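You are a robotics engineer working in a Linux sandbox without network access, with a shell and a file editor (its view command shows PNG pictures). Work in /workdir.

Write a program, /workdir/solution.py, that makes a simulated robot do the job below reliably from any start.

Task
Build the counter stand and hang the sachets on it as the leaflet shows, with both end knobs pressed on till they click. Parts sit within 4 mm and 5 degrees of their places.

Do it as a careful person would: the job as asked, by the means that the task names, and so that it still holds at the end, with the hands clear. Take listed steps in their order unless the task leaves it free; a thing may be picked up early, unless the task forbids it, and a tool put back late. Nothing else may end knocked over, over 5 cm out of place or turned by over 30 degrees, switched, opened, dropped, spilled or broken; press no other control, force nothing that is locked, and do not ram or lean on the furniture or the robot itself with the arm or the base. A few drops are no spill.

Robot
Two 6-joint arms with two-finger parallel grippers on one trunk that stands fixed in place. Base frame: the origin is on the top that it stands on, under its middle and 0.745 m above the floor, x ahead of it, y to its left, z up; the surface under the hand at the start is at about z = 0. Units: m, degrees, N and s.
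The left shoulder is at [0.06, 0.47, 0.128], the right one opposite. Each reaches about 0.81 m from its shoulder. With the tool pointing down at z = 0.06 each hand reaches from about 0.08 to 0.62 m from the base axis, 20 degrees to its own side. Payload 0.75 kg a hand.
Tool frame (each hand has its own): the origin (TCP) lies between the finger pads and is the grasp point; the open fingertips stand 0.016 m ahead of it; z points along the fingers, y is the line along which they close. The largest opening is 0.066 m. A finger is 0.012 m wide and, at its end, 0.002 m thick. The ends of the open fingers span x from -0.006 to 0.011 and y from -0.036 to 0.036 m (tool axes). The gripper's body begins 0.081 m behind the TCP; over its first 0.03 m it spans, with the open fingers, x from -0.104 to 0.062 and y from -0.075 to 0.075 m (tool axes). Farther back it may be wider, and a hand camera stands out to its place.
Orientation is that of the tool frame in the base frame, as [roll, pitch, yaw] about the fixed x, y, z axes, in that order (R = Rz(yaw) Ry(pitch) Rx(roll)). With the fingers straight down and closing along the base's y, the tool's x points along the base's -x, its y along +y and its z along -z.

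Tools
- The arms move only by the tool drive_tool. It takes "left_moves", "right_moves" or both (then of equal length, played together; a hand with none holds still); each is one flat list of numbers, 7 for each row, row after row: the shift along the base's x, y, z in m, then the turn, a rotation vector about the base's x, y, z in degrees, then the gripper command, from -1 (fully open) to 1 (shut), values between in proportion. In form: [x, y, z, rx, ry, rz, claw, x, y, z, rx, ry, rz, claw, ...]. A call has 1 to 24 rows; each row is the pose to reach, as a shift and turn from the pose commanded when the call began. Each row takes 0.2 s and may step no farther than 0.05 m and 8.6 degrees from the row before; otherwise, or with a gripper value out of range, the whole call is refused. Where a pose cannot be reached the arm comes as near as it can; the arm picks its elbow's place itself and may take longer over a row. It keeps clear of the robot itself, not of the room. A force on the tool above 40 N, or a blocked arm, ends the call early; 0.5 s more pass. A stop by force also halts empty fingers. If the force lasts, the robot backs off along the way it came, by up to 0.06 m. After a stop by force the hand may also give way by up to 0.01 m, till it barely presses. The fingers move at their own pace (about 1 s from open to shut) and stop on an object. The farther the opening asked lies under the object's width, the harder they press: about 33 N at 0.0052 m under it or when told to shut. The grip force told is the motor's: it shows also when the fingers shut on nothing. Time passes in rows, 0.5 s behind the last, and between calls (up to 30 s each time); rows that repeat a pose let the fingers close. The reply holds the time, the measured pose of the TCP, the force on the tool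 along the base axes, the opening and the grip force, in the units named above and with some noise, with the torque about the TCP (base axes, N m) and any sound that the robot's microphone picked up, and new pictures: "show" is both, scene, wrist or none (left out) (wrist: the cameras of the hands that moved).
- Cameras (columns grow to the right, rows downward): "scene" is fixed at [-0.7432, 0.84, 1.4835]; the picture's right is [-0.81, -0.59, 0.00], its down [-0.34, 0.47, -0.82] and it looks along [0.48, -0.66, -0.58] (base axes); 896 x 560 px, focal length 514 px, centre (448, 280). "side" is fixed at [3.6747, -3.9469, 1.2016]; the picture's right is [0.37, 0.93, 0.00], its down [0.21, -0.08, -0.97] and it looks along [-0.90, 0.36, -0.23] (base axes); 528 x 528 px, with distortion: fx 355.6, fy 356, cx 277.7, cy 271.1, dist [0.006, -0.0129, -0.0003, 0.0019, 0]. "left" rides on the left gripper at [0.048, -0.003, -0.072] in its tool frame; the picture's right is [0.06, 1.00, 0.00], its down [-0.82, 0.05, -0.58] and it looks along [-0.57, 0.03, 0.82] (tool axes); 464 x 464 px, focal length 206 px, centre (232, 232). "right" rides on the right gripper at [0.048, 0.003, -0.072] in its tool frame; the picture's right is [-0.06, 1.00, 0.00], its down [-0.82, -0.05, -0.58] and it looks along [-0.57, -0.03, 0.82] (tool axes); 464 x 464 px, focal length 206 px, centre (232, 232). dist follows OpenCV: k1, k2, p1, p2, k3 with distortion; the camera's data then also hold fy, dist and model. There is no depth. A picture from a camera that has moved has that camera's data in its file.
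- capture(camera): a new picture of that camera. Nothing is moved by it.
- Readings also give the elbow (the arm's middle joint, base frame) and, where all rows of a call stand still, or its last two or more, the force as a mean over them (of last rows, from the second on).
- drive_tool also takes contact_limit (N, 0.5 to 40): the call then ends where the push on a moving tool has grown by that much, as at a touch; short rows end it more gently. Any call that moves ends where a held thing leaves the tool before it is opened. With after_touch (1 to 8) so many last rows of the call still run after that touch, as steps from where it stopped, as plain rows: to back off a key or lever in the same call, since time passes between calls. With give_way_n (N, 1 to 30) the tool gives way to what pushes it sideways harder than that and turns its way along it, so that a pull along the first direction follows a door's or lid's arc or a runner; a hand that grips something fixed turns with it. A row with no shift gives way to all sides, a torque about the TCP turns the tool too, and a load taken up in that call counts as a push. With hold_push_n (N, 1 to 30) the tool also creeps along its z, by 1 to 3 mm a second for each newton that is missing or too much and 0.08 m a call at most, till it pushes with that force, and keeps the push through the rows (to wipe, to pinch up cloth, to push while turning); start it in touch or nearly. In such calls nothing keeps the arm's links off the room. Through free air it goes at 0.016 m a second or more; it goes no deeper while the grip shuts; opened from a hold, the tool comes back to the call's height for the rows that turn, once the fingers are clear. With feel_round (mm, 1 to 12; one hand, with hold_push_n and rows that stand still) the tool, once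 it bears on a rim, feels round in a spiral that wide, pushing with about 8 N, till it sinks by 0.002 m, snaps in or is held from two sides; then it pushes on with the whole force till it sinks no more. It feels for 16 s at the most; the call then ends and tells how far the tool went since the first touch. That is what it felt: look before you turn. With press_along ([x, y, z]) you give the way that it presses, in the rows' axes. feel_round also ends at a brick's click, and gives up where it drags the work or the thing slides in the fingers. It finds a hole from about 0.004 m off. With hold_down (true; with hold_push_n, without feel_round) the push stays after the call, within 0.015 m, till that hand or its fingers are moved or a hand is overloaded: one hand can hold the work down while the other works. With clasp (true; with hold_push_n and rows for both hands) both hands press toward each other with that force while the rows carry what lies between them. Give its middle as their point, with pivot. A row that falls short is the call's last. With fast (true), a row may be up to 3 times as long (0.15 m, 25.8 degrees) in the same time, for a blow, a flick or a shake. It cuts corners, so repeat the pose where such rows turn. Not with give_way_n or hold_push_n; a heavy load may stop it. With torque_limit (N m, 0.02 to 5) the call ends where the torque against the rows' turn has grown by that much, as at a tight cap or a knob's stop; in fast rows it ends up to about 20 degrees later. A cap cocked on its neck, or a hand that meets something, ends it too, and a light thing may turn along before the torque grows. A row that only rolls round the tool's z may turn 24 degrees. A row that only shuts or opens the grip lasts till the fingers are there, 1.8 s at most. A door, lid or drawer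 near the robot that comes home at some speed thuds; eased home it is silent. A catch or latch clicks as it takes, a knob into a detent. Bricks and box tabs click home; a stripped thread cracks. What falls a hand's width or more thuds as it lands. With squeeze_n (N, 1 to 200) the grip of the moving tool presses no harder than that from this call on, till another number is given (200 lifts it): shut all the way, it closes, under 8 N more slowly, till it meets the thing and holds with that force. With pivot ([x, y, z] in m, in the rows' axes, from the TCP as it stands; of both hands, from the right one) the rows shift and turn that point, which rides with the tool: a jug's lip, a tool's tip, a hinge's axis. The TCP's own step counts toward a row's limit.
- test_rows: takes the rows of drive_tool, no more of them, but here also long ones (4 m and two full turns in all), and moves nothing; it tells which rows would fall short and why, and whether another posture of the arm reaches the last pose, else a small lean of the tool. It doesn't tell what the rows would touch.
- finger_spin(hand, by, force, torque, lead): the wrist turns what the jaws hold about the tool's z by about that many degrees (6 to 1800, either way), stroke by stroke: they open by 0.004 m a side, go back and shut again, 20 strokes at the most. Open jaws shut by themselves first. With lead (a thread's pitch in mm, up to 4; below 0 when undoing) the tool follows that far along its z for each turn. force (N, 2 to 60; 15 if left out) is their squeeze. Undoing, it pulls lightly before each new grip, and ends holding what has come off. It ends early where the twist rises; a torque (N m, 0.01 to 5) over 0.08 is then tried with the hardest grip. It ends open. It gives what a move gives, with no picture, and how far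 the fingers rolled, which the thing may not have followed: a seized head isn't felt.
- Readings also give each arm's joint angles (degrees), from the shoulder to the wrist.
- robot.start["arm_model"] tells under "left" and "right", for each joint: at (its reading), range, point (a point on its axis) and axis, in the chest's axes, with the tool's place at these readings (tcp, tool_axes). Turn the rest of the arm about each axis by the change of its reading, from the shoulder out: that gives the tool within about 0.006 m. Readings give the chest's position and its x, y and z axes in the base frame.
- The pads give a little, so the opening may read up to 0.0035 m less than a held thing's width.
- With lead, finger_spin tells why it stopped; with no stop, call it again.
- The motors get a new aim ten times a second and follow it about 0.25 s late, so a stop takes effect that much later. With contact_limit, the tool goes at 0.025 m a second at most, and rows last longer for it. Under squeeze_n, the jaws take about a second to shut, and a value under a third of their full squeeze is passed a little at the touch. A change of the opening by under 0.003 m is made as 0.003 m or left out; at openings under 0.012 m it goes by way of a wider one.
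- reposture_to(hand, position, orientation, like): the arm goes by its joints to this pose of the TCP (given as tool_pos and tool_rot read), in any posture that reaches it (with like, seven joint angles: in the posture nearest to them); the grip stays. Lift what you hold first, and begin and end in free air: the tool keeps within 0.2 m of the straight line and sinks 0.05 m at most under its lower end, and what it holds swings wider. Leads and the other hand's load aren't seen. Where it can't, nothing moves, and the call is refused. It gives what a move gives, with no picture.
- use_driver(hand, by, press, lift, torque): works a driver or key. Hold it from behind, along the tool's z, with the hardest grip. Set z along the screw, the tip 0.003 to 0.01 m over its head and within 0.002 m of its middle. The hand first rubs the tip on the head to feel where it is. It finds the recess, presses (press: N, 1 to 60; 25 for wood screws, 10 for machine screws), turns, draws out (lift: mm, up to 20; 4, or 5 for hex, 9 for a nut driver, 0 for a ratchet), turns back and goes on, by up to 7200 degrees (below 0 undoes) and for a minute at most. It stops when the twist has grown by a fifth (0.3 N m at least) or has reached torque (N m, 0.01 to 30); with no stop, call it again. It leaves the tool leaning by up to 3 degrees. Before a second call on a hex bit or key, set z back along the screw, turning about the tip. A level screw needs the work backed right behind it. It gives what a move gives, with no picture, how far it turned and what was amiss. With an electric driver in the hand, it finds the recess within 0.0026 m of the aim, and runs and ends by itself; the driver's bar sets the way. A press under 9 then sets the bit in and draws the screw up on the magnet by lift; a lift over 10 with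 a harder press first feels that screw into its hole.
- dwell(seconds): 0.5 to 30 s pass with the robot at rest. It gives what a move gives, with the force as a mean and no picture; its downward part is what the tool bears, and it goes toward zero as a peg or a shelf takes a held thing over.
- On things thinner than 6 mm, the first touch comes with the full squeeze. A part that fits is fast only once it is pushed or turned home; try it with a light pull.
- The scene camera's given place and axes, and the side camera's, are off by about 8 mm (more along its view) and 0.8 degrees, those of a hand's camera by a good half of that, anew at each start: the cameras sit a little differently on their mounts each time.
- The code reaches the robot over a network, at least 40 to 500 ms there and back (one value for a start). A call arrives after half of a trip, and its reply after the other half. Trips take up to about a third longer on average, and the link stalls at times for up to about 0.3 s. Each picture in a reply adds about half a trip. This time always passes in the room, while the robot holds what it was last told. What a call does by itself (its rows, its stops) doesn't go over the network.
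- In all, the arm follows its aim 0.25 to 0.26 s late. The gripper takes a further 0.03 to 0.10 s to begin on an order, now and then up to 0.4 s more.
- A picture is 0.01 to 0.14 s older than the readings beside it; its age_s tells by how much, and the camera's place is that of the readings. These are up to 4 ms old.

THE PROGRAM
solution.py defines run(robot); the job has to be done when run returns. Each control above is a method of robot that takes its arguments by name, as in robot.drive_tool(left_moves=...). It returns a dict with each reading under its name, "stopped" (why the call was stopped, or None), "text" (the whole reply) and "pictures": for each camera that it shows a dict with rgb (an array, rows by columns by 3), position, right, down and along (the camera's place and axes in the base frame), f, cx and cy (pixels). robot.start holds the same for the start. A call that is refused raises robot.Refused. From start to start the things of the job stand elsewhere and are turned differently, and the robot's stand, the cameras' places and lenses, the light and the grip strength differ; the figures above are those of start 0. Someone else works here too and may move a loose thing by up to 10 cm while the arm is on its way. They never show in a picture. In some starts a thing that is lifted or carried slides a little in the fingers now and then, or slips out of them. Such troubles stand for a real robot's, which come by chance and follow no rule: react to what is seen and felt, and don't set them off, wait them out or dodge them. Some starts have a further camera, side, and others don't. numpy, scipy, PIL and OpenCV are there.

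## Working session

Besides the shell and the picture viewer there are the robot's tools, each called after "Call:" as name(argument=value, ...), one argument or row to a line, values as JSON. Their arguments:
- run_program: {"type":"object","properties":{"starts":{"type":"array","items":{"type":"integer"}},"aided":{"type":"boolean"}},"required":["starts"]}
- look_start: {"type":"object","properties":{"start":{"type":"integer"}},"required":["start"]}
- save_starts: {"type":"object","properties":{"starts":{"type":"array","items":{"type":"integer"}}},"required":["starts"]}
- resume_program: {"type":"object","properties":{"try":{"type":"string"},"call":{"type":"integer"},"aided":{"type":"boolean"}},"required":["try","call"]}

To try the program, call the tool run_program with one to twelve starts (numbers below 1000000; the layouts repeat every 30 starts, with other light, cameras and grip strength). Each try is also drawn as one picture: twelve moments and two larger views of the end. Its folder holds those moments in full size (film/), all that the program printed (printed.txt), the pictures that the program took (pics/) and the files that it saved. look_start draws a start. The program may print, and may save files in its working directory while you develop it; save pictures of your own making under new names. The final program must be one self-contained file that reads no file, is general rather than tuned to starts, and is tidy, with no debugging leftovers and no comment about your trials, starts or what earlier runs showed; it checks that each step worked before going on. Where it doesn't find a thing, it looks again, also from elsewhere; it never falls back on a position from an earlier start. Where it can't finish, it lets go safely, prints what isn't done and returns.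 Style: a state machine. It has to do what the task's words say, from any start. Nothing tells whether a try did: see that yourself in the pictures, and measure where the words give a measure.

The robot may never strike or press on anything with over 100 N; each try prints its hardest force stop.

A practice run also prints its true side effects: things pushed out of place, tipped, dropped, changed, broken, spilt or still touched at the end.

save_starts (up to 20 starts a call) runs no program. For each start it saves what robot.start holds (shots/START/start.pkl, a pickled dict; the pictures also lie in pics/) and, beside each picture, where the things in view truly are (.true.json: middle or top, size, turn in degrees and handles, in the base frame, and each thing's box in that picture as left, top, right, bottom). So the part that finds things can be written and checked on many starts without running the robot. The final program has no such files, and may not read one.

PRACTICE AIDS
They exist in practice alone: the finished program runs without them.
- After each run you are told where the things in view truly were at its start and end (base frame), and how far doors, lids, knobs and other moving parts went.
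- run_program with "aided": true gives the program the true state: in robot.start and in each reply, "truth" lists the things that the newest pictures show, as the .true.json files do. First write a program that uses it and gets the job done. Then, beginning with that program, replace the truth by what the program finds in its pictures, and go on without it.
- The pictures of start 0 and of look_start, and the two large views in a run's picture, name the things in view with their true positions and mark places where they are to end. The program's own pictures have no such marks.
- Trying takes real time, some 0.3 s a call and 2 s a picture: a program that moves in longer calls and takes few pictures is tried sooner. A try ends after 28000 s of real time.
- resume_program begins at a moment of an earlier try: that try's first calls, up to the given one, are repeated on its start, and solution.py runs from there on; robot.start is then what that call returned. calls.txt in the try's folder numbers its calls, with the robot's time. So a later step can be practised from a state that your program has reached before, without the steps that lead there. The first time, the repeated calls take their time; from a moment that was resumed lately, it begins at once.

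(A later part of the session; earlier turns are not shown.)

```bash
cd /workdir && cat src/62_grasps.py src/65_plan.py
```

```text
# ----------------------------------------------------------------------------
# Grasps (tool poses in the thing's frame) and the places that the leaflet shows.
# ----------------------------------------------------------------------------
Grasp = namedtuple("Grasp", "G width opening squeeze lying back cost")
HOVER = 0.05        # how far over a grasp the hand stops to look, and how far it lifts or backs off


def pinches(shape, leans, tip, width, spare, yaws=(0,), squeeze=200, lying=False):
    """Grasps with the fingertips' middle at tip(sin, cos of the lean), in mm along the yaw and up."""
    grasps = []
    for yaw, lean, roll in itertools.product(np.radians(yaws), np.radians(leans), (0, math.pi)):
        ahead, up = tip(math.sin(lean), math.cos(lean))
        R = hand_axes(yaw, lean, roll)
        G = pose(axis_rot(2, yaw) @ (ahead, 0, up) * MM - R @ (FINGER_X, 0, FINGER_TIP), R)
        body = cKDTree(shape.cloud).query(apply(G, BODY_BALLS[:, :3]))[0] - BODY_BALLS[:, 3]
        if body.min() > 3 * MM:
            grasps.append(Grasp(G, width * MM, min((width + spare) * MM, WIDEST), squeeze, lying,
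                                -R[:, 2] if lying else EZ, 0.0 if lying else 1.5 * lean ** 2))
    return grasps


STANDING_GRASPS = {
    FOOT: pinches(FOOT, (0, 15, 28, 40), lambda s, c: (9 * s, 16.5 + 5 * s), 9, 22,
                  [side * yaw for side in (1, -1) for yaw in range(60, 121, 15)]),
    POST: pinches(POST, (0, 15, 28, 40), lambda s, c: (11 * s, 108.5 + 5 * s), 9, 20),
    RAIL: pinches(RAIL, (0, 15, 28, 40), lambda s, c: (5 * s, 1.5 + 5 * s), 30, 10, (90, -90)),
    HEADER: pinches(HEADER, (0, 15, 28, 40, 50), lambda s, c: (12 * s, 34), 3, 20, (90,)),
    SACHET: pinches(SACHET, (0, 12, 24, 35, 45), lambda s, c: (7 * s - 16, 67 + 3 * s), 3, 11, (90,)),
    KNOB: pinches(KNOB, (0, 15, 30), lambda s, c: (6 * s, 3.5 + 5 * s), 20, 16)}
LYING_GRASPS = {
    POST: pinches(POST, (45, 60, 75, 90, 115), lambda s, c: (12 - 5 * abs(c), 62 - 10 * c), 17.4, 18, lying=True),
    SACHET: pinches(SACHET, (45, 55, 70, 90, 115), lambda s, c: (7.5 - 5 * abs(c), 30 - 6 * c), 44, 22, squeeze=6, lying=True),
    KNOB: pinches(KNOB, (45, 60, 90, 115), lambda s, c: (8 - 5 * abs(c), 2.5 + 5 * s), 20, 16, lying=True)}


def grasps_of(shape, T):
    return (STANDING_GRASPS if T[2, 2] > math.cos(40 * DEG) else LYING_GRASPS).get(shape, [])


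def stances(shape, T):
    """The poses in which a thing is just the same; when it lies, its x points down."""
    if T[2, 2] > math.cos(40 * DEG):
        count = shape.symmetry or 24
        return T @ pose(R=axis_rot(2, np.arange(count) * 2 * math.pi / count))
    if shape.symmetry == ROUND:
        return pose(T[:3, 3], frame(T[:3, 2], -EZ))[None]
    return (T @ flat_pose(0, 0, 0, math.pi * (T[2, 0] > 0 and shape.symmetry == 2)))[None]


def spun_like(shape, T, like):
    """Of the poses in which a thing is just the same, the one nearest to another."""
    if shape.symmetry == ROUND:
        return pose(T[:3, 3], frame(T[:3, 2], like[:3, 0]))
    return T @ flat_pose(0, 0, 0, math.pi * (T[:3, 1] @ like[:3, 1] < 0 and shape.symmetry == 2))


class Place:
    """Where a thing belongs.  Its way in is given as shifts from the seat: ready, poised, the stages of the entry, onward."""

    def __init__(self, step, shape, colour, y=0.0):
        self.step, self.shape, self.colour, self.y, self.thing = step, shape, colour, y, None

    def __str__(self):
        return "step %d, %s %s" % (self.step, self.colour, self.shape.kind)

    def takes(self, thing):
        return (thing.shape, thing.colour) == (self.shape, self.colour)

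    def miss(self, thing, shift=np.zeros(3)):
        """How far each hole of a thing is from where a shift from the seat has it, in the seat's axes."""
        seat = self.seat()
        there = spun_like(self.shape, seat @ pose(shift), thing.T)
        return (apply(thing.T, self.holes) - apply(there, self.holes)) @ seat[:3, :3]

    def holds(self, thing):
        """Whether the thing sits here well enough."""
        seat = self.seat()
        miss, turn = np.abs(self.miss(thing)).max(0), gap(spun_like(self.shape, seat, thing.T), thing.T)[1]
        return miss[self.along] < (7 if self.shape is POST else 3.2) * MM and miss.max() < 7 * MM and turn < 4.2 * DEG

    def admit(self, thing):
        """Takes a thing for placed; a post or a knob is hard to see well, but can only rest at the seat's height."""
        seat = self.seat()
        self.thing, thing.T = thing, seat if self.shape is KNOB else spun_like(self.shape, thing.T, seat)
        if self.shape is POST:
            thing.T[2, 3] = seat[2, 3]

    def way_out(self, thing):
        """The shifts from the seat by which a thing leaves; none if it is not on the pins or the peg."""
        miss, way = self.miss(thing).mean(0), [self.ready, self.poised, *itertools.chain(*self.entry), *self.onward[:-1]]
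        near = norm(np.delete(miss, self.along)) < 14 * MM and miss[self.along] > -20 * MM and thing.upright
        return [shift for shift in way[::-1] if near and shift[self.along] > miss[self.along] - MM]


class PinPlace(Place):
    """On one or two pins, given as (place below, tip of its pin); the seat is `depth` under the tips."""
    along, play = 2, 1.0 * MM       # the axis of the way in, and how well the holes are to be lined up across it

    def __init__(self, step, shape, colour, pins, depth):
        super().__init__(step, shape, colour, np.mean([below.y + tip[1] for below, tip in pins]))
        self.pins, self.supports = pins, list(dict.fromkeys(below for below, _ in pins))
        self.holes = np.array([(0, below.y + tip[1] - self.y, 0) for below, tip in pins])
        self.ready, self.poised = (depth + 14 * MM) * EZ, (depth + 4 * MM) * EZ
        self.entry = [[(depth - sunk) * EZ] for sunk in (7 * MM, 15 * MM) if sunk < depth - 5 * MM] or [[1.5 * MM * EZ]]
        self.onward = [-1.5 * MM * EZ]
        self.depth = depth

    def seat(self):
        tips = np.array([apply(below.thing.T, tip) for below, tip in self.pins])
        yaw = yaw_of(tips[-1] - tips[0]) - math.pi / 2 if len(tips) > 1 else 0.0
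        return flat_pose(*tips.mean(0) - self.depth * EZ, yaw)


class PegPlace(Place):
    """On a peg of a rail."""
    OUT, SLACK = 32 * MM, HOLE_RADIUS - PEG_RADIUS
    along, play = 0, 1.6 * MM

    def __init__(self, step, colour, rail, y):
        super().__init__(step, SACHET, colour, y)
        self.supports, self.holes = [rail], np.array([SACHET_HOLE_Z * EZ])
        self.ready, self.poised, *way = [np.array([x - self.OUT, 0, z - PEG_Z + self.SLACK]) for x, z in np.array(
            [(80, 12.5), (68, 12.5), (62, 12), (55, 8.5), (49, 5.8), (32, 5.5), (32, 2)]) * MM]
        self.entry, self.onward = [way[:2]], way[2:]

    def seat(self):
        rail = self.supports[0].thing.T
        hole = apply(rail, (self.OUT, self.y, PEG_Z)) - self.SLACK * EZ
        return flat_pose(*hole - SACHET_HOLE_Z * EZ, yaw_of(rail[:3, 0]))


def leaflet():
    """The places in the leaflet's order.  Seen from the front, the stand's y runs to the right."""
    foot, pin = Place(1, FOOT, "grey"), POST_TOP - POST_SHOULDER
    black = [PinPlace(2, POST, "black", [(foot, (0, y, FOOT_PIN_TOP))], FOOT_PIN_TOP - FOOT_TOP) for y in (-PIN_Y, PIN_Y)]
    lower = PinPlace(3, RAIL, "red", [(post, POST_TOP * EZ) for post in black], pin)
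    tips = [(0, y, pin) for y in (-PIN_Y, PIN_Y)]       # of the pins that stand out of a rail
    chrome = [PinPlace(5, POST, "chrome", [(lower, tip)], pin - RAIL_TOP) for tip in tips]
    upper = PinPlace(6, RAIL, "red", [(post, POST_TOP * EZ) for post in chrome], pin)
    header = PinPlace(8, HEADER, "yellow", [(upper, tip) for tip in tips], pin - RAIL_TOP)
    row = ("orange", "green", "blue", "purple")
    return [foot, *black, lower, *[PegPlace(4, colour, lower, y) for colour, y in zip(row, PEG_YS)],
            *chrome, upper, *[PegPlace(7, colour, upper, y) for colour, y in zip(row[::-1], PEG_YS)],
            header, *[PinPlace(9, KNOB, "gold", [(header, tip - RAIL_TOP * EZ)], pin - RAIL_TOP - HEADER_BAR_TOP) for tip in tips]]
# ----------------------------------------------------------------------------
# Planning: which hand takes what by which grasp, and from where to look.
# ----------------------------------------------------------------------------
Carry = namedtuple("Carry", "cost hand thing grasp stance goal place")      # no place: to be parked at the goal
Swing = namedtuple("Swing", "cost y path later hand grasp")     # the pin at y takes the foot along the path
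FOOT_PIVOT = np.array([35, 125]) * MM       # the foot turns about this point of the end that is not pulled
STAND_X = 0.27      # where the line of pins is to be, so that both arms reach all of the stand


def other_hand(hand):
    return HANDS[1 - HANDS.index(hand)]


def cheapest(plans):
    return min((plan for plan in plans if plan and plan.cost < np.inf), key=lambda plan: plan.cost, default=None)


def best_ends(room, grasps, poses, shifts):
    """For each grasp, the cost of the best of a thing's poses and that pose; the hand passes the shifts."""
    if not grasps:
        return np.zeros(0), poses[:0]
    tools = poses[None] @ np.array([grasp.G for grasp in grasps])[:, None]
    backs = np.einsum("pij,gj->gpi", poses[:, :3, :3], np.array([grasp.back for grasp in grasps]))
    ways = np.stack([shifted(tools, 0 * backs + shift) for shift in (np.zeros(3), *shifts(backs))], 2)
    costs = room.costs(ways, grasps[0].opening)
    return costs.min(1), poses[costs.argmin(1)]


class Planner:
    def __init__(self, bench):
        self.bench, self.arms, self.failures = bench, bench.rig.arms, []

    def pick_ends(self, room, shape, T):
        return best_ends(room, grasps_of(shape, T), stances(shape, T), lambda back: (HOVER / 2 * EZ, (HOVER + 0.005) * EZ))

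    def put_ends(self, room, grasps, shape, goal, ready):
        return best_ends(room, grasps, stances(shape, goal), lambda back: (ready / 2, ready, HOVER / 2 * back, HOVER * back))

    def mistrust(self, hand, thing, grasp):
        """What a grasp costs the more for having failed again and again."""
        return 2 * max(sum((c.hand, c.thing) == (hand, thing) and np.allclose(c.grasp.G, grasp.G) for c in self.failures) - 1, 0)

    def joined(self, hand, thing, grasps, picks, puts, place):
        costs = picks[0] + puts[0] + [grasp.cost + self.mistrust(hand, thing, grasp) for grasp in grasps]
        if len(costs):
            k = costs.argmin()
            return Carry(costs[k], hand, thing, grasps[k], picks[1][k], puts[1][k], place)

    def place_ends(self, room, grasps, place):
        seat = place.seat()
        return self.put_ends(room, grasps, place.shape, seat, seat[:3, :3] @ place.ready)

    def direct(self, thing, place):
        """The best way to take a thing straight to its place."""
        if thing.shape in (SACHET, KNOB) and not thing.upright:
            return None
        grasps, plans = grasps_of(thing.shape, thing.T), []
        for hand in HANDS:
            room = self.bench.room(hand, without=[thing])
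            picks = self.pick_ends(room, thing.shape, thing.T)
            if np.isfinite(picks[0]).any():
                plans.append(self.joined(hand, thing, grasps, picks, self.place_ends(room, grasps, place), place))
        return cheapest(plans)

    def parking_poses(self, thing, tilt, keep_out, near):
        """For free spots on the bench top, the best first, the poses in which a thing can rest there."""
        bench, shape = self.bench, thing.shape
        taken = covered([other for other in bench.known() if other is not thing]) | ~bench.where | keep_out
        clear = ndimage.distance_transform_edt(np.pad(~taken, 1))[1:-1, 1:-1] * CELL
        worth = 1 + 8 * np.minimum(clear, 0.06) - norm(SPOTS - near[:2]) - 3 * np.maximum(SPOTS[..., 0] - 0.42, 0)
        yaws = np.arange(0, 360 / shape.symmetry if shape.symmetry else 1, 45) if tilt == 0 else np.arange(0, 360, 45)
        spots = SPOTS[clear > 0.026]
        for i in peaks(worth[clear > 0.026], spots, 40, 0.035):
            poses = [flat_pose(*spots[i], 0, yaw * DEG) @ resting(shape, tilt) for yaw in yaws]
            yield [T for T in poses if on_map(clear, apply(T, shape.cloud[::4])).min() > 0.014]

    def parking(self, thing, place=None, keep_out=False):
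        """The best way to stand a thing where it can be taken again; failing that, to lay it where it can be stood up."""
        shape = thing.shape
        rooms = {hand: self.bench.room(hand, without=[thing]) for hand in HANDS}
        holder = next((arm for arm in self.arms.values() if arm.held is thing), None)
        if holder:
            grasps, picks = [holder.grasp._replace(G=inv(holder.grip))], {holder.hand: (np.zeros(1), thing.T[None])}
        else:
            grasps = grasps_of(shape, thing.T)
            picks = {hand: self.pick_ends(rooms[hand], shape, thing.T) for hand in HANDS}
        picks = {hand: ends for hand, ends in picks.items() if np.isfinite(ends[0]).any()}
        near = place.seat()[:3, 3] - 0.15 * EX if place else thing.middle
        for tilt in RESTS[shape] if grasps and grasps[0].lying else [0]:
            later = grasps_of(shape, resting(shape, tilt))
            if tilt:
                onward = dict.fromkeys(HANDS, np.array([0 if grasp.G[2, 2] < -0.6 else np.inf for grasp in later]))
            else:
                onward = {hand: np.array([grasp.cost for grasp in later])
                          + (self.place_ends(rooms[hand], later, place)[0] if place else 0) for hand in HANDS}
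            takers, plans = [hand for hand in HANDS if np.isfinite(onward[hand]).any()], []
            for rank, goals in enumerate(self.parking_poses(thing, tilt, keep_out, near) if picks and takers else []):
                for goal in goals:
                    first = cheapest(self.joined(hand, thing, grasps, picks[hand],
                                                 self.put_ends(rooms[hand], grasps, shape, goal, HOVER * EZ), None) for hand in picks)
                    if first:
                        then = min((self.pick_ends(rooms[hand], shape, goal)[0] + onward[hand]).min() for hand in takers)
                        plans.append(first._replace(cost=first.cost + then + 0.1 * rank))
                if cheapest(plans) and 0.1 * rank + 1.5 > cheapest(plans).cost:
                    break
            if cheapest(plans):
                return cheapest(plans)
        return None

    def next_carry(self, places, vacant):
        """The next carry toward filling the vacant places of one step, the farthest reach first."""
        loose = [thing for thing in self.bench.loose(places) if not thing.lost]

        def candidates(place):
            twin = [p for p in places if p is not place and p.thing is None and (p.shape, p.colour) == (place.shape, place.colour)]
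            things = [thing for thing in loose if place.takes(thing)]
            here, there = [apply(places[0].thing.T, (0, p.y, 0))[1] for p in (place, (twin or [place])[0])]
            return sorted(things, key=lambda thing: (thing.middle[1] - here) ** 2 - 1.01 * bool(twin) * (thing.middle[1] - there) ** 2)

        def reach(place):
            return min([norm(place.seat()[:3, 3] - SHOULDER["left" if thing.middle[1] > 0 else "right"])
                        for thing in candidates(place)[:1]], default=0)

        for place in sorted(vacant, key=reach, reverse=True):
            for thing in candidates(place):
                carry = self.direct(thing, place)
                if not carry or carry.cost > 4:
                    relay = self.parking(thing, place)
                    carry = cheapest([carry, relay and relay._replace(cost=relay.cost + 2 + 3 * thing.parked)])
                if carry:
                    return carry
        for thing in candidates(vacant[0]):
            carry = self.clearing(thing.cloud(), [other for other in loose if other is not thing], covered([thing], 0.08))
            if carry:
                return carry
        raise Trouble("no way was found to do %s" % vacant[0])

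    def clearing(self, points, things, keep_out):
        """A carry that takes the nearest of the things away from the points."""
        tree = cKDTree(points)
        for distance, _, thing in sorted((tree.query(thing.cloud()[::5])[0].min(), k, thing) for k, thing in enumerate(things)):
            carry = distance < 0.08 and self.parking(thing, keep_out=keep_out)
            if carry:
                return carry
        return None

    def walks(self, foot, count=12000):
        """Ways to walk the foot to its place, swinging one pin after the other: the best for each way to begin."""
        bench, rng, yaw = self.bench, np.random.default_rng(0), yaw_of(foot.T[:3, 0])
        turn = wrap(math.pi - yaw)
        stops = rng.uniform(min(0, turn) - 0.5, max(0, turn) + 0.5, (count, 5))
        stops[np.arange(5) >= rng.integers(0, 5, (count, 1))] = turn
        swings = np.diff(stops, prepend=0)
        sides = np.repeat(rng.choice((-1, 1), (count, 1)) * (-1) ** np.arange(5), 6, 1)
        ahead = np.exp(1j * (yaw + np.cumsum(np.repeat(swings / 6, 6, 1), 1)))
        origins = complex(*foot.T[:2, 3]) - np.cumsum(
            (FOOT_PIVOT[0] - 1j * sides * FOOT_PIVOT[1]) * np.diff(ahead, prepend=np.exp(1j * yaw)), 1)

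        def nearest(taken, points):
            free = (ndimage.distance_transform_edt(~taken) - ndimage.distance_transform_edt(taken)) * CELL
            return on_map(free, np.stack([points.real, points.imag, 0 * points.real], -1))

        walls = (covered([thing for thing in bench.things if thing.shape is TRAY]) | ~bench.where
                 | covered([thing for thing in bench.present() if thing.upright and thing is not foot], 0.008))
        tall = covered([thing for thing in bench.present() if thing.cloud()[:, 2].max() > 0.05]) | ROBOT_FEET
        pins = origins + 1j * sides * PIN_Y * ahead
        reach = np.min([np.abs(pins - complex(*shoulder[:2])) for shoulder in SHOULDER.values()], 0)
        rim = np.min([nearest(walls, origins + complex(x, y) * ahead) for x, y, _ in
                      box(FOOT.corners[:, 0].min() + np.array([0, 0.12]), np.linspace(-0.13, 0.13, 7), [0])], 0)
        strains = (40 * np.maximum(0.012 - rim, 0) + 6 * np.maximum(0.06 - nearest(tall, pins), 0)
                   + 12 * np.maximum(reach - 0.6, 0)) * np.repeat(swings != 0, 6, 1)
        costs = (np.sum(np.abs(swings) + 0.7 * (swings != 0), 1) + strains.sum(1)
                 + 1200 * (origins[:, -1].real - STAND_X) ** 2 + 8 * np.abs(origins[:, -1].imag) + 9 * (np.abs(swings[:, 0]) < 6 * DEG))
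        walks = []
        for side, way in itertools.product((-1, 1), (-1, 1)):
            k = np.argmin(costs + 99 * ((sides[:, 0] != side) | (swings[:, 0] * way < 0)))
            angles = np.linspace(0, swings[k, 0], int(abs(swings[k, 0]) / (5 * DEG)) + 2)
            pivot = apply(foot.T, (FOOT_PIVOT[0], -sides[k, 0] * FOOT_PIVOT[1], 0))
            path = np.array([turned(flat_pose(*foot.T[:2, 3], 0, yaw), axis_rot(2, a), pivot) for a in angles])
            later = [flat_pose(p.real, p.imag, 0, np.angle(h)) for p, h in zip(origins[k], ahead[k])]
            walks.append(Swing(costs[k], sides[k, 0] * PIN_Y, path, later, None, None))
        return sorted(walks, key=lambda walk: walk.cost)

    def swing(self, foot, walk):
        """The hand and the grasp on the pin, its pads square to the pull, for as much of a walk's first swing as can be."""
        grasps = [grasp._replace(G=shifted(grasp.G, walk.y * EY)) for grasp in STANDING_GRASPS[FOOT]]
        tools = walk.path[None] @ np.array([grasp.G for grasp in grasps])[:, None]
        left = np.linspace(1, 0, len(walk.path))
        plans = []
        for hand, arm in self.arms.items():
            room = self.bench.room(hand, without=[foot])
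            low, high = (room.costs(shifted(tools, rise * EZ)[:, :, None], grasps[0].opening, 0.025, 7 * MM) for rise in (0, HOVER))
            low[:, 1:][~(np.abs(np.diff(arm.model.rough_joints(tools), axis=1)).max(-1) < 30 * DEG)] = np.inf
            costs = np.maximum(np.maximum.accumulate(low, 1), np.maximum(high, high[:, :1]))
            costs = 0.3 * (costs + [[grasp.cost + 4 * grasp.G[1, 1] ** 2] for grasp in grasps]) + (left > 0) + 2 * left
            costs[:, :min(3, len(left) - 1)] = np.inf
            k, end = np.unravel_index(costs.argmin(), costs.shape)
            plans.append(walk._replace(cost=walk.cost + costs[k, end], path=walk.path[:end + 1], hand=hand, grasp=grasps[k]))
        return cheapest(plans)

    def vantage(self, hand, target, points, room, screens=(), unlike=(), distance=0.17, pitch=30 * DEG):
        """Joints, the best first, from which the hand's camera faces the target and sees the points.

        It should look from another side than along the `unlike` directions."""
        arm, mount = self.arms[hand], self.arms[hand].model.mount()
        far, down, around, roll = (a.ravel() for a in np.meshgrid(
            distance * np.array([0.85, 1.05, 1.3, 1.6]), np.radians([12, 25, 38, 52, 68]),
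            np.arange(24) * 15 * DEG, np.arange(8) * 45 * DEG))
        axes = axis_rot(2, around) @ axis_rot(1, math.pi / 2 + down) @ axis_rot(2, roll)
        sights, R = axes[..., 2], axes @ axis_rot(1, 14 * DEG)
        eyes = target - far[:, None] * sights
        tools = pose(eyes - R @ mount[:3, 3], R)
        q = arm.model.rough_joints(tools)
        cost = (strain(q) + 3 * np.log(far / distance) ** 2 + 4 * (far - distance) + 2 * (down - pitch) ** 2
                + 0.12 * np.nan_to_num(np.abs(q - arm.q)).sum(1))
        for sight in unlike:
            cost = cost + 2 * (sights @ sight) ** 4
        order = [k for k in np.argsort(cost)[:600] if cost[k] < np.inf]
        gaps = room.gaps(q[order], arm.opening) if order else []
        plans = []
        for k, clearance in [(k, clearance) for k, clearance in zip(order, gaps) if clearance > 0.018][:150]:
            ahead = apply(inv(tools[k] @ mount), points)
            unseen = ((np.abs(ahead[:, :2]).max(1) > ahead[:, 2]) | pierced(eyes[k], points, list(screens), 0.9)
                      | pierced(eyes[k], points, finger_planes(tools[k], arm.opening)))
            plans.append((cost[k] + 3.5 * unseen.mean() + 30 * max(0.035 - clearance, 0), k))
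        goals = []
        for _, k in sorted(plans):
            if len(goals) < 6 and all(np.abs(q[k] - goal)[:3].max() > 6 * DEG for goal in goals):
                goals.append(q[k])
        return goals
```

```bash
cd /workdir && cat src/70_bench.py; cat dev/sh.py dev/hook.py dev/build.sh dev/lg.sh dev/ed.py
```

```text
# ----------------------------------------------------------------------------
# The bench: what is known about the things on it, and the looks that tell it.
# ----------------------------------------------------------------------------
SURVEY = (      # the left hand's x, y, z, yaw, lean and roll; the right hand mirrors them
    (0.19, 0.14, 0.28, -70, 10, -90), (0.37, 0.19, 0.29, 80, 5, 0), (0.37, 0.14, 0.3, 80, -15, 0),
    (0.19, 0.27, 0.29, 30, 30, 0), (0.25, 0.34, 0.29, 60, 35, 0), (0.29, 0.49, 0.27, -10, 45, -70),
    (0.23, 0.19, 0.27, -80, 35, 0), (0.37, 0.24, 0.27, -110, -15, 0), (0.26, 0.55, 0.28, -110, -15, 0),
    (0.35, 0.55, 0.3, -30, 0, 70), (0.36, 0.49, 0.29, -90, 30, 20), (0.27, 0.55, 0.3, -60, 30, 0))
FOUND = 0.27        # the least score of a thing that is found anew
SEEN = 0.25         # the least score of a thing that is seen again where it was expected


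def survey_joints(hand, x, y, z, yaw, lean, roll):
    side = np.sign(SHOULDER[hand][1])
    return ik(hand, pose((x, side * y, z), hand_axes(side * yaw * DEG, lean * DEG, side * roll * DEG)))


def fixtures(where, points):
    """A cloud over the robot's own columns and over whatever stands around the worktop."""
    around = ~where & ~ROBOT_FEET
    depth = ndimage.distance_transform_edt(around) * CELL
    height = np.minimum(0.05 + depth, 0.1)
    tall = points[on_map(around & (depth > 0.02), points) & (points[:, 2] > 0.05) & (points[:, 2] < 0.4)
                  & (norm(points[:, :2] - (0.5, 0)) < 0.6) & (np.abs(points[:, 0] - 0.55) < 0.2)]
    if len(tall) >= 8:
        terms, keep = np.column_stack([tall[:, :2], np.ones(len(tall))]), slice(None)
        for _ in range(5):
            slope = np.linalg.lstsq(terms[keep], tall[keep, 2], rcond=None)[0]
            miss = np.abs(terms @ slope - tall[:, 2])
            keep = miss < 2.5 * np.median(miss) + MM
        board = cKDTree(tall[keep, :2]).query(SPOTS)[0] < 0.16
        height = np.where(board, np.clip(SPOTS @ slope[:2] + slope[2] + 0.015, 0.015, 0.3), height)
    shown = around & (depth < 0.2) & (np.indices(depth.shape).sum(0) % 2 == 0)
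    clouds = [np.column_stack([SPOTS[shown], height[shown]])]
    clouds += [np.column_stack([SPOTS[shown & (depth < 0.01)], share * height[shown & (depth < 0.01)]]) for share in (0.4, 0.7)]
    clouds += [Shape.skin(rod(*column)) for column in ROBOT_COLUMNS]
    return thinned(np.vstack(clouds), 8 * MM)


def grip_freedom(thing, tool, loose):
    """How a held thing may sit otherwise than believed: mostly it slides and turns between the pads."""
    x, y, z = tool[:3, :3].T
    lever, firm = thing.middle - tool[:3, 3], 0.3 + 0.3 * loose
    shifts = [np.r_[way, 0, 0, 0] for way in (2 * MM * loose * x, 1.5 * MM * firm * y, 2 * MM * loose * z)]
    turns = [np.r_[np.cross(way, lever), way] for way in (1.5 * DEG * firm * x, 2.5 * DEG * loose * y, 1.5 * DEG * firm * z)]
    return np.column_stack(shifts + turns)


def seat_freedom(shape, loose):
    """How a part may sit on the stand otherwise than believed."""
    turn = {FOOT: 0, RAIL: 0.3, HEADER: 0.3, SACHET: 6}.get(shape, 0)
    return freedom(MM, 0.4 * MM, (3 if shape is SACHET else 0.4) * DEG, turn * DEG) * max(loose, 0.6)


class Bench:
    def __init__(self, rig):
        self.rig, self.things = rig, []
        self.views = []     # of the bench since a thing was last moved
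        self.gains = dict.fromkeys(HANDS, np.ones(3, np.float32))
        self.where = ~ROBOT_FEET
        self.fixtures = fixtures(self.where, np.zeros((0, 3)))

    def loose(self, places):
        placed = [place.thing for place in places]
        return [thing for thing in solids(self.things) if thing not in placed]

    def present(self):
        return [thing for thing in solids(self.things) if not thing.lost]

    def room(self, hand, without=(), extra=(), floor=0.0):
        held = [arm.held for arm in self.rig.arms.values()]
        clouds = [thing.cloud() for thing in self.present() if thing not in [*without, *held]]
        return Room(self.rig.arms[hand], [self.fixtures, *clouds, *extra], np.maximum(ground_map(self.things), floor))

    def view(self, hand, picture):
        arm, other = self.rig.arms[hand], self.rig.arms[other_hand(hand)]
        view = View(arm.model, picture, arm.width)
        view.screens = hand_planes(other.tool, other.width)
        balance(view, self.gains[hand])
        return view

    def look(self, hand):
        view = self.view(hand, self.rig.call("capture", camera=hand)["pictures"][hand])
        self.rig.arms[hand].q = view.q
        return view

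    def survey(self):
        """Looks over the bench with both hands, calibrates the arms on the pictures and finds the kit."""
        rig, views, mounts = self.rig, [], {hand: [] for hand in HANDS}
        rig.follow(paced({hand: [arm.q, survey_joints(hand, 0.28, 0.22, 0.29, 0, 0, 0)] for hand, arm in rig.arms.items()}, FAST))
        for hand in HANDS:
            rig.synchronise(hand)
        for stop in SURVEY:
            reply = rig.follow(paced({hand: [arm.q, survey_joints(hand, *stop)] for hand, arm in rig.arms.items()}, FAST), show="wrist")
            for hand in HANDS:
                mounts[hand].append(inv(read_tool(reply, hand)) @ read_camera(reply["pictures"][hand]))
                views.append(self.view(hand, reply["pictures"][hand]))
        for hand, arm in rig.arms.items():
            M = np.array(mounts[hand])
            arm.model.nominal_mount = pose(M[:, :3, 3].mean(0), Rotation.from_matrix(M[:, :3, :3]).mean().as_matrix())
        self.study(views)

    def study(self, views):
        for view in views:
            view.place()
        bundle = Bundle({hand: arm.model for hand, arm in self.rig.arms.items()}, views)
        for scale in (30, 10, 4, 2, 1, 0.7, 0.7):
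            bundle.step(scale)
        for view in views:
            view.gain = np.ones(3, np.float32)
        for hand in HANDS:
            self.gains[hand] = WOOD / np.median(np.vstack([wood_samples(view, 1) for view in views if view.hand == hand]), 0)
        for view in views:
            balance(view, self.gains[view.hand])
        self.things = [Thing(shape, colour, np.eye(4)) for shape, colour, count in KIT for _ in range(count)]
        for thing in self.things:
            thing.lost, thing.searches = True, 1
        self.find(views, [thing for thing in self.things if thing.shape in (TRAY, FOOT, RAIL)], ~ROBOT_FEET)
        refine(bundle, self.known(), 3)
        self.where = worktop(Votes(views), self.known())
        self.find(views, [thing for thing in self.things if thing.lost], self.where)
        refine(bundle, self.known(), 3)
        self.things = [thing for thing in self.things if not (thing.lost and thing.shape is TRAY)]
        self.fixtures, self.views = fixtures(self.where, bundle.sure_points()), views

    def known(self):
        return [thing for thing in self.things if not thing.lost]

    def find(self, views, wanted, where):
        """Looks for lost things in the views."""
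        votes = None
        for (shape, colour), group in itertools.groupby(wanted, lambda thing: (thing.shape, thing.colour)):
            group = list(group)
            if votes is None or shape is POST:
                votes = Votes(views, self.known())
            for thing, (score, found) in zip(group, detect(votes, shape, colour, len(group), self.known(), where)):
                LOG("find", thing, score, found.middle / MM, angle(found.T[:3, 2], EZ) / DEG)  #dev
                if score > (0.1 if shape is TRAY else FOUND):
                    thing.T, thing.lost, thing.searches = found.T, False, 0

    def review(self, views, loose):
        """Checks in new views that the loose things are where they were, and looks for those that are not."""
        self.views, doubted = self.views[len(views) - 40:] + views, []
        for thing in loose:
            chosen = [] if thing.lost else best_views(thing, views)
            if len(chosen) > 2 and not self.sight(thing, chosen, loose_freedom(thing.shape, 0.6, 0.5)):
                doubted.append(thing)
        for thing in doubted:
            thing.lost = True
        self.find(self.views, [thing for thing in self.things if thing.lost], self.where)
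        for thing in doubted:
            thing.lost = False

    def sight(self, thing, views, free, search=True, least=SEEN):
        """Fits a thing where it is expected; tells whether it is there."""
        result = fit(thing, thing.T, views, free, self.present(), search)
        match = paint_match(thing, result.T, views, self.present())
        LOG("sight", thing, result.score, result.count, match, (apply(result.T, thing.shape.middle) - thing.middle) / MM, angle(result.T[:3, 2], EZ) / DEG)  #dev
        seen = (result.score > least and result.count >= (8 if thing.shape is KNOB else 12) and match > 0.15
                and (thing.shape not in (RAIL, HEADER) or ends_match(thing, result.T, views, self.present())))
        if seen:
            thing.T = result.T
        return seen

    def align(self, views, stand, apart, target, reach):
        """Sets right, by all views at once: the stand, its parts `apart`, each arm's bias and the first hand's grip.

        Tells which of these were seen.  All twists are about the target."""
        arms = [self.rig.arms[view.hand] for view in views]
        held, tool = arms[0].held, views[0].tool
        sigmas = {"stand": freedom(2 * MM * reach, 0, 0, 0.5 * DEG * reach)}
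        sigmas.update({arm: freedom(1.5 * MM, 1.5 * MM, 0.4 * DEG, 0.4 * DEG) for arm in arms})
        sigmas.update({thing: recentred(thing.T[:3, 3], target) @ seat_freedom(thing.shape, reach) for thing in apart})
        if held:
            held.T = tool @ arms[0].grip
            sigmas[held] = recentred(held.middle, target) @ grip_freedom(held, tool, reach)
        F = {key: np.hstack([sigma * (other is key) for other, sigma in sigmas.items()]) for key in sigmas}
        base = Group([thing for thing in stand if thing not in apart], target)
        bodies = [("stand", base, np.eye(4), view, arm.bias, F[arm] + F["stand"]) for view, arm in zip(views, arms)]
        bodies += [(thing, thing, thing.T, view, arm.bias, F[arm] + F["stand"] + F[thing]) for thing in apart for view, arm in zip(views, arms)]
        bodies += [(held, held, held.T, view, arm.bias @ inv(arms[0].bias), F[arm] - F[arms[0]] + F[held])
                   for view, arm in zip(views[::-1], arms[::-1]) if held]
        orders = (bodies, bodies[::-1]) if reach > 0.5 else [bodies]
        _, x, seen = max((self.weigh(order, target, reach) for order in orders), key=lambda outcome: outcome[0])
        for view, arm in zip(views, arms):
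            arm.bias = nudged(np.eye(4), F[arm] @ x, target)
            view.carry(inv(arm.bias))
        for thing in dict.fromkeys(stand + apart):
            thing.T = nudged(thing.T, (F["stand"] + F.get(thing, 0)) @ x, target)
        if held:
            arms[0].grip = inv(tool) @ spun_like(held.shape, nudged(held.T, F[held] @ x, target), held.T)
            held.T = views[0].tool @ arms[0].grip
        LOG("  aligned", *[v for key in F for v in (getattr(key, "hand", key), (F[key] @ x)[:3] / MM)])  #dev
        return seen

    def weigh(self, bodies, target, reach):
        """Fits the bodies one by one, each near where those before put it: how well all fits, the unknowns, what was seen."""
        sightings, seen, worth, count = [], set(), 0.0, bodies[0][-1].shape[1]
        x, spread = fused(sightings, count)
        for key, body, T, view, bias, slopes in bodies:
            middle = apply(T, body.shape.middle)
            slopes = recentred(target, middle) @ slopes
            U, S, _ = np.linalg.svd(slopes @ spread @ slopes.T + freedom(0.7 * MM, 0.7 * MM, 0.2 * DEG, 0.2 * DEG) ** 2)
            guess = nudged(T, slopes @ x, middle) if sightings and reach > 0.5 else bias @ T
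            free = U * np.sqrt(S) * min(1, 0.2 + reach)
            result = fit(body, guess, [view], free, self.present(), search=reach > 0.5)
            odd = norm(np.linalg.solve(free, twist_of(result.T @ inv(guess), middle)))
            LOG("  saw", view.hand[0], key, result.score, result.count, twist_of(result.T @ inv(T), target)[:3] / MM, odd)  #dev
            if result.score > SEEN + 0.03 * max(odd - 3, 0) and result.count >= 8:
                seen.add(key)
                worth += (result.score - SEEN) * min(result.count, 60)
                sightings.append((slopes, twist_of(result.T @ inv(T), middle), result.rows * min(2, math.sqrt(60 / result.count))))
                x, spread = fused(sightings, count)
        LOG("  saw worth", worth, x @ x)  #dev
        return worth - 0.25 * x @ x, x, seen

    def measure_grip(self, arm):
        """Looks how the thing sits in a hand and tells whether it does; a knob or a sachet that is edge on shows little."""
        thing, view = arm.held, self.look(arm.hand)
        tool, clear = view.tool, thing.shape not in (SACHET, KNOB) or arm.grasp.lying
        thing.T = tool @ arm.grip
        seen = any(self.sight(thing, [view], grip_freedom(thing, tool, loose), clear) for loose in ((1.0, 3.0) if clear else [0.3]))
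        arm.grip = inv(tool) @ spun_like(thing.shape, thing.T, tool @ arm.grip)
        thing.T = tool @ arm.grip
        SHOT(self, [view], thing.middle)  #dev
        return seen or thing.shape in (SACHET, KNOB)
# python dev/sh.py RUN CALL... [-z half-size] [-n no overlay]: overlay shots -> v/a.png
exec(open('/workdir/dev/u.py').read())
class _U(pickle.Unpickler):
    def persistent_load(s,p):
        if p[0]=='shape': return globals()[p[1].upper()]
        return globals()[p[1]] if p[0]=='cls' else None
def rundir(r):
    if '_start' not in r: r=r.replace('_','_start')
    return glob.glob('/workdir/runs/*'+r)[-1]
def shot(r,c): return _U(open(f'{rundir(r)}/s/{c}.pkl','rb')).load()
def ckpt(r,c): return _U(open(f'{rundir(r)}/c/{c}.pkl','rb')).load()
def crop(v,things,around,size,px=380,others=None):
    c,z=v.project(np.array(around)); r=min(size*v.f/max(z,.03),232) if size else 232
    c=np.clip(c,r,463-r); s=px/(2*r); M=np.array([[s,0,px/2-s*c[0]],[0,s,px/2-s*c[1]]])
    im=cv2.warpAffine(np.uint8(255*np.clip(v.rgb*v.gain/255,0,1)**.75),M,(px,px),flags=cv2.INTER_CUBIC)
    for t in things:
        o=outline(t,t.T,v,in_front(v,t,t.T,things if others is None else others),400)
        if o is None: continue
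        for p in v.project(o[0])[0]@M[:,:2].T+M[:,2]: cv2.circle(im,tuple(np.int32(np.round(p*8))),5,(0,255,255),-1,cv2.LINE_AA,3)
    return im
if __name__=='__main__' and sys.argv[0].endswith('sh.py'):
    A=sys.argv[1:]; size=None; plain='-n' in A; A=[a for a in A if a!='-n']
    if '-z' in A: i=A.index('-z'); size=float(A[i+1]); del A[i:i+2]
    ims=[];lab=[]
    for a in A:
        if '_' in a: r=a; continue
        D=shot(r,a)
        for v in D['views']: ims.append(crop(v,[] if plain else [t for t in solids(D['things']) if not t.lost],D['target'],size)); lab.append(a+v.hand[0])
    tile(ims,min(4,len(ims)),labels=lab)
# dev only: logging, overlay shots, checkpoints
import pickle as _pk, time as _tm, traceback as _tb, builtins as _bi
_S = dict(calls=0, t=0.0, shots=0, t0=_tm.time(), views=[])
def _fmt(a):
    if isinstance(a, (list, np.ndarray)) and len(a) and not isinstance(np.ravel(a)[0], str): return '[' + ' '.join('%.1f' % x for x in np.ravel(a)) + ']'
    if isinstance(a, (float, np.floating)): return '%.2f' % a
    return str(a)
def LOG(*a):
    with open('log.txt', 'a') as f: f.write('%d %.0f ' % (_S['calls'], _S['t']) + ' '.join(map(_fmt, a)) + '\n')
def print(*a): LOG('PRINT', *a); _bi.print(_S['calls'], *[str(x)[:150] for x in a])
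class _P(_pk.Pickler):
    def persistent_id(s, o):
        if isinstance(o, Shape): return ('shape', o.kind)
        if isinstance(o, type) and globals().get(o.__name__) is o and o.__module__ == Shape.__module__: return ('cls', o.__name__)
        if isinstance(o, _Rec): return ('robot', 0)
class _U(_pk.Unpickler):
    def persistent_load(s, p):
        if p[0] == 'shape': return globals()[p[1].upper()]
        return globals()[p[1]] if p[0] == 'cls' else _S.get('robot')
def SHOT(job, views, target):
    _S['shots'] += 1; os.makedirs('s', exist_ok=True)
    with open('s/%d.pkl' % _S['calls'], 'wb') as f:
        _P(f).dump(dict(views=views, target=np.array(target), things=_S['job'].bench.things, carry=_S['job'].carry, grips={h: (a.grip, a.held) for h, a in _S['job'].arms.items()}))
class _Rec:
    def __init__(s, robot): s._r = robot; s.Refused = robot.Refused; s.start = robot.start
    def __getattr__(s, n):
        def f(**k):
            r = getattr(s._r, n)(**k); _S['calls'] += 1; _S['t'] = r.get('time', _S['t'])
            extra = [l for l in r['text'].split('\n') if not l.startswith(('time', 'left', 'right', 'chest'))] if n != 'capture' else []
            extra = [l for l in extra if 'stops so far' not in l and 'head pan' not in l]
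            if _S.get('forces') and n != 'capture': LOG('F', *[x for h in HANDS for x in (h[0], np.array(r[h + '_contact_force']), r[h + '_width'] / MM)])
            if extra: LOG('REPLY', n, *extra)
            _S['reply'] = r
            return r
        return f
def _wrap(name):
    f = getattr(Job, name)
    def g(self):
        _S['job'] = self
        if name not in ('choose', 'clear_way') or True:
            os.makedirs('c', exist_ok=True)
            if name != 'survey' and not os.path.exists('c/%d.pkl' % _S['calls']):
                with open('c/%d.pkl' % _S['calls'], 'wb') as o: _P(o).dump((self, name, _S['calls']))
        c = self.carry
        LOG('==', name, *((c.hand, c.thing, c.place or c.goal[:2, 3] / MM, 'lean', round(angle(c.grasp.G[:3, 2], -EZ) / DEG), 'cost', c.cost) if name == 'pick' else ()))
        return f(self)
    setattr(Job, name, g)
for _n in STATES: _wrap(_n)
_learn = Arm.learn
def _l(self, goal):
    with open('err.txt', 'a') as f: f.write('%d %s %s\n' % (_S['calls'], self.hand, ' '.join('%.3f' % x for x in np.r_[self.way, (goal - self.q) / DEG, self.trim[[0, 2]].ravel() / DEG, goal / DEG, (fk(self.hand, self.q) - fk(self.hand, goal))[:3, 3] / MM])))
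    _learn(self, goal)
Arm.learn = _l
def _renew(job):
    new = leaflet(); old = job.places
    for n, o in zip(new, old): n.thing = o.thing
    if job.carry and job.carry.place: job.carry = job.carry._replace(place=new[old.index(job.carry.place)])
    job.places = new
    class R: start = _pk.load(open('/workdir/shots/0/start.pkl', 'rb')); Refused = KeyError
    fresh = Job(R)
    for a, b in ((job, fresh), (job.bench, fresh.bench), (job.rig, fresh.rig), (job.planner, fresh.planner), *[(job.arms[h], fresh.arms[h]) for h in HANDS], *[(t, Thing(t.shape, t.colour, t.T)) for t in job.bench.things]):
        for k, v in vars(b).items(): vars(a).setdefault(k, v)
Job.MOST_TROUBLES = 7
def run(robot):
    robot = _S['robot'] = _Rec(robot)
    try:
        if RESUME and robot.start['time'] > 0:
            best = min(RESUME.split(','), key=lambda p: sum(np.abs(a.q - ik(h, read_tool(robot.start, h))).sum() for h, a in _U(open(p, 'rb')).load()[0].arms.items())) if ',' in RESUME else RESUME
            job, name, _S['calls'] = _U(open(best, 'rb')).load(); job.troubles = 0; LOG('resumed', best); _renew(job)
            job.run(getattr(job, name))
        else:
            job = Job(robot); job.run(job.survey)
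    except Exception:
        LOG('CRASH', _tb.format_exc()); _bi.print('CRASH', _tb.format_exc()[-300:])
    LOG('END real', _tm.time() - _S['t0'], 'cpu', _tm.process_time())
#!/bin/sh
# sh dev/build.sh dev [checkpoint [exp.py]] : src + hook -> solution.py ;  sh dev/build.sh : final
cd /workdir
if [ -n "$1" ]; then
  { echo "import os"; echo "os.environ['OPENBLAS_NUM_THREADS']='1'"; for f in src/*.py $3; do cat $f; echo; echo; done
    echo "RESUME='$2'"; echo "STATES=[n for n in 'survey choose search clear_way walk pick park bring engage lower press release check hand_over inspect recover finish'.split() if hasattr(Job,n)]"; cat dev/hook.py; } > solution.py
else
  python - <<'P'
import glob
t='\n\n\n'.join(open(f).read().strip('\n') for f in sorted(glob.glob('src/*.py')))+'\n'
open('solution.py','w').write(''.join(l for l in t.splitlines(True) if not l.rstrip().endswith('#dev')))
P
fi
python -m py_compile solution.py && wc -l solution.py
#!/bin/sh
# sh dev/lg.sh RUN S [from call] : short log
awk -v f=${3:-0} '$1>=f || $1+0==0 && f==0' /workdir/runs/$1_start$2/log.txt | grep -v "find\| sight\|== choose\|== clear\|  saw\|fused\|  aligned\|== bring\|== engage\|== lower\|== park\|== walk" | cut -c1-${4:-170} | awk '{ if ($3=="poised"||$3=="entry"||$3=="home"||$3=="left"||$3=="grip") {c=$1; $1="";$2=""; printf "%s%s;", ($3=="poised"?"":" "c), $0} else printf "\n%s", $0 } END {print ""}' | sed 's/  */ /g; s/poised/p/g'
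def sub(f,a,b,n=1):
    import glob
    f=glob.glob('/workdir/src/%s_*.py'%f)[0] if str(f).isdigit() else '/workdir/'+f
    t=open(f).read(); assert t.count(a)==n,(f,a[:60],t.count(a)); open(f,'w').write(t.replace(a,b))
def between(f,a,z,b):
    "replace from a up to (not including) z"
    import glob
    f=glob.glob('/workdir/src/%s_*.py'%f)[0] if str(f).isdigit() else '/workdir/'+f
    t=open(f).read(); assert t.count(a)==1,(f,a,t.count(a)); i=t.index(a); j=t.index(z,i+len(a)) if z else len(t); open(f,'w').write(t[:i]+b+t[j:])
```

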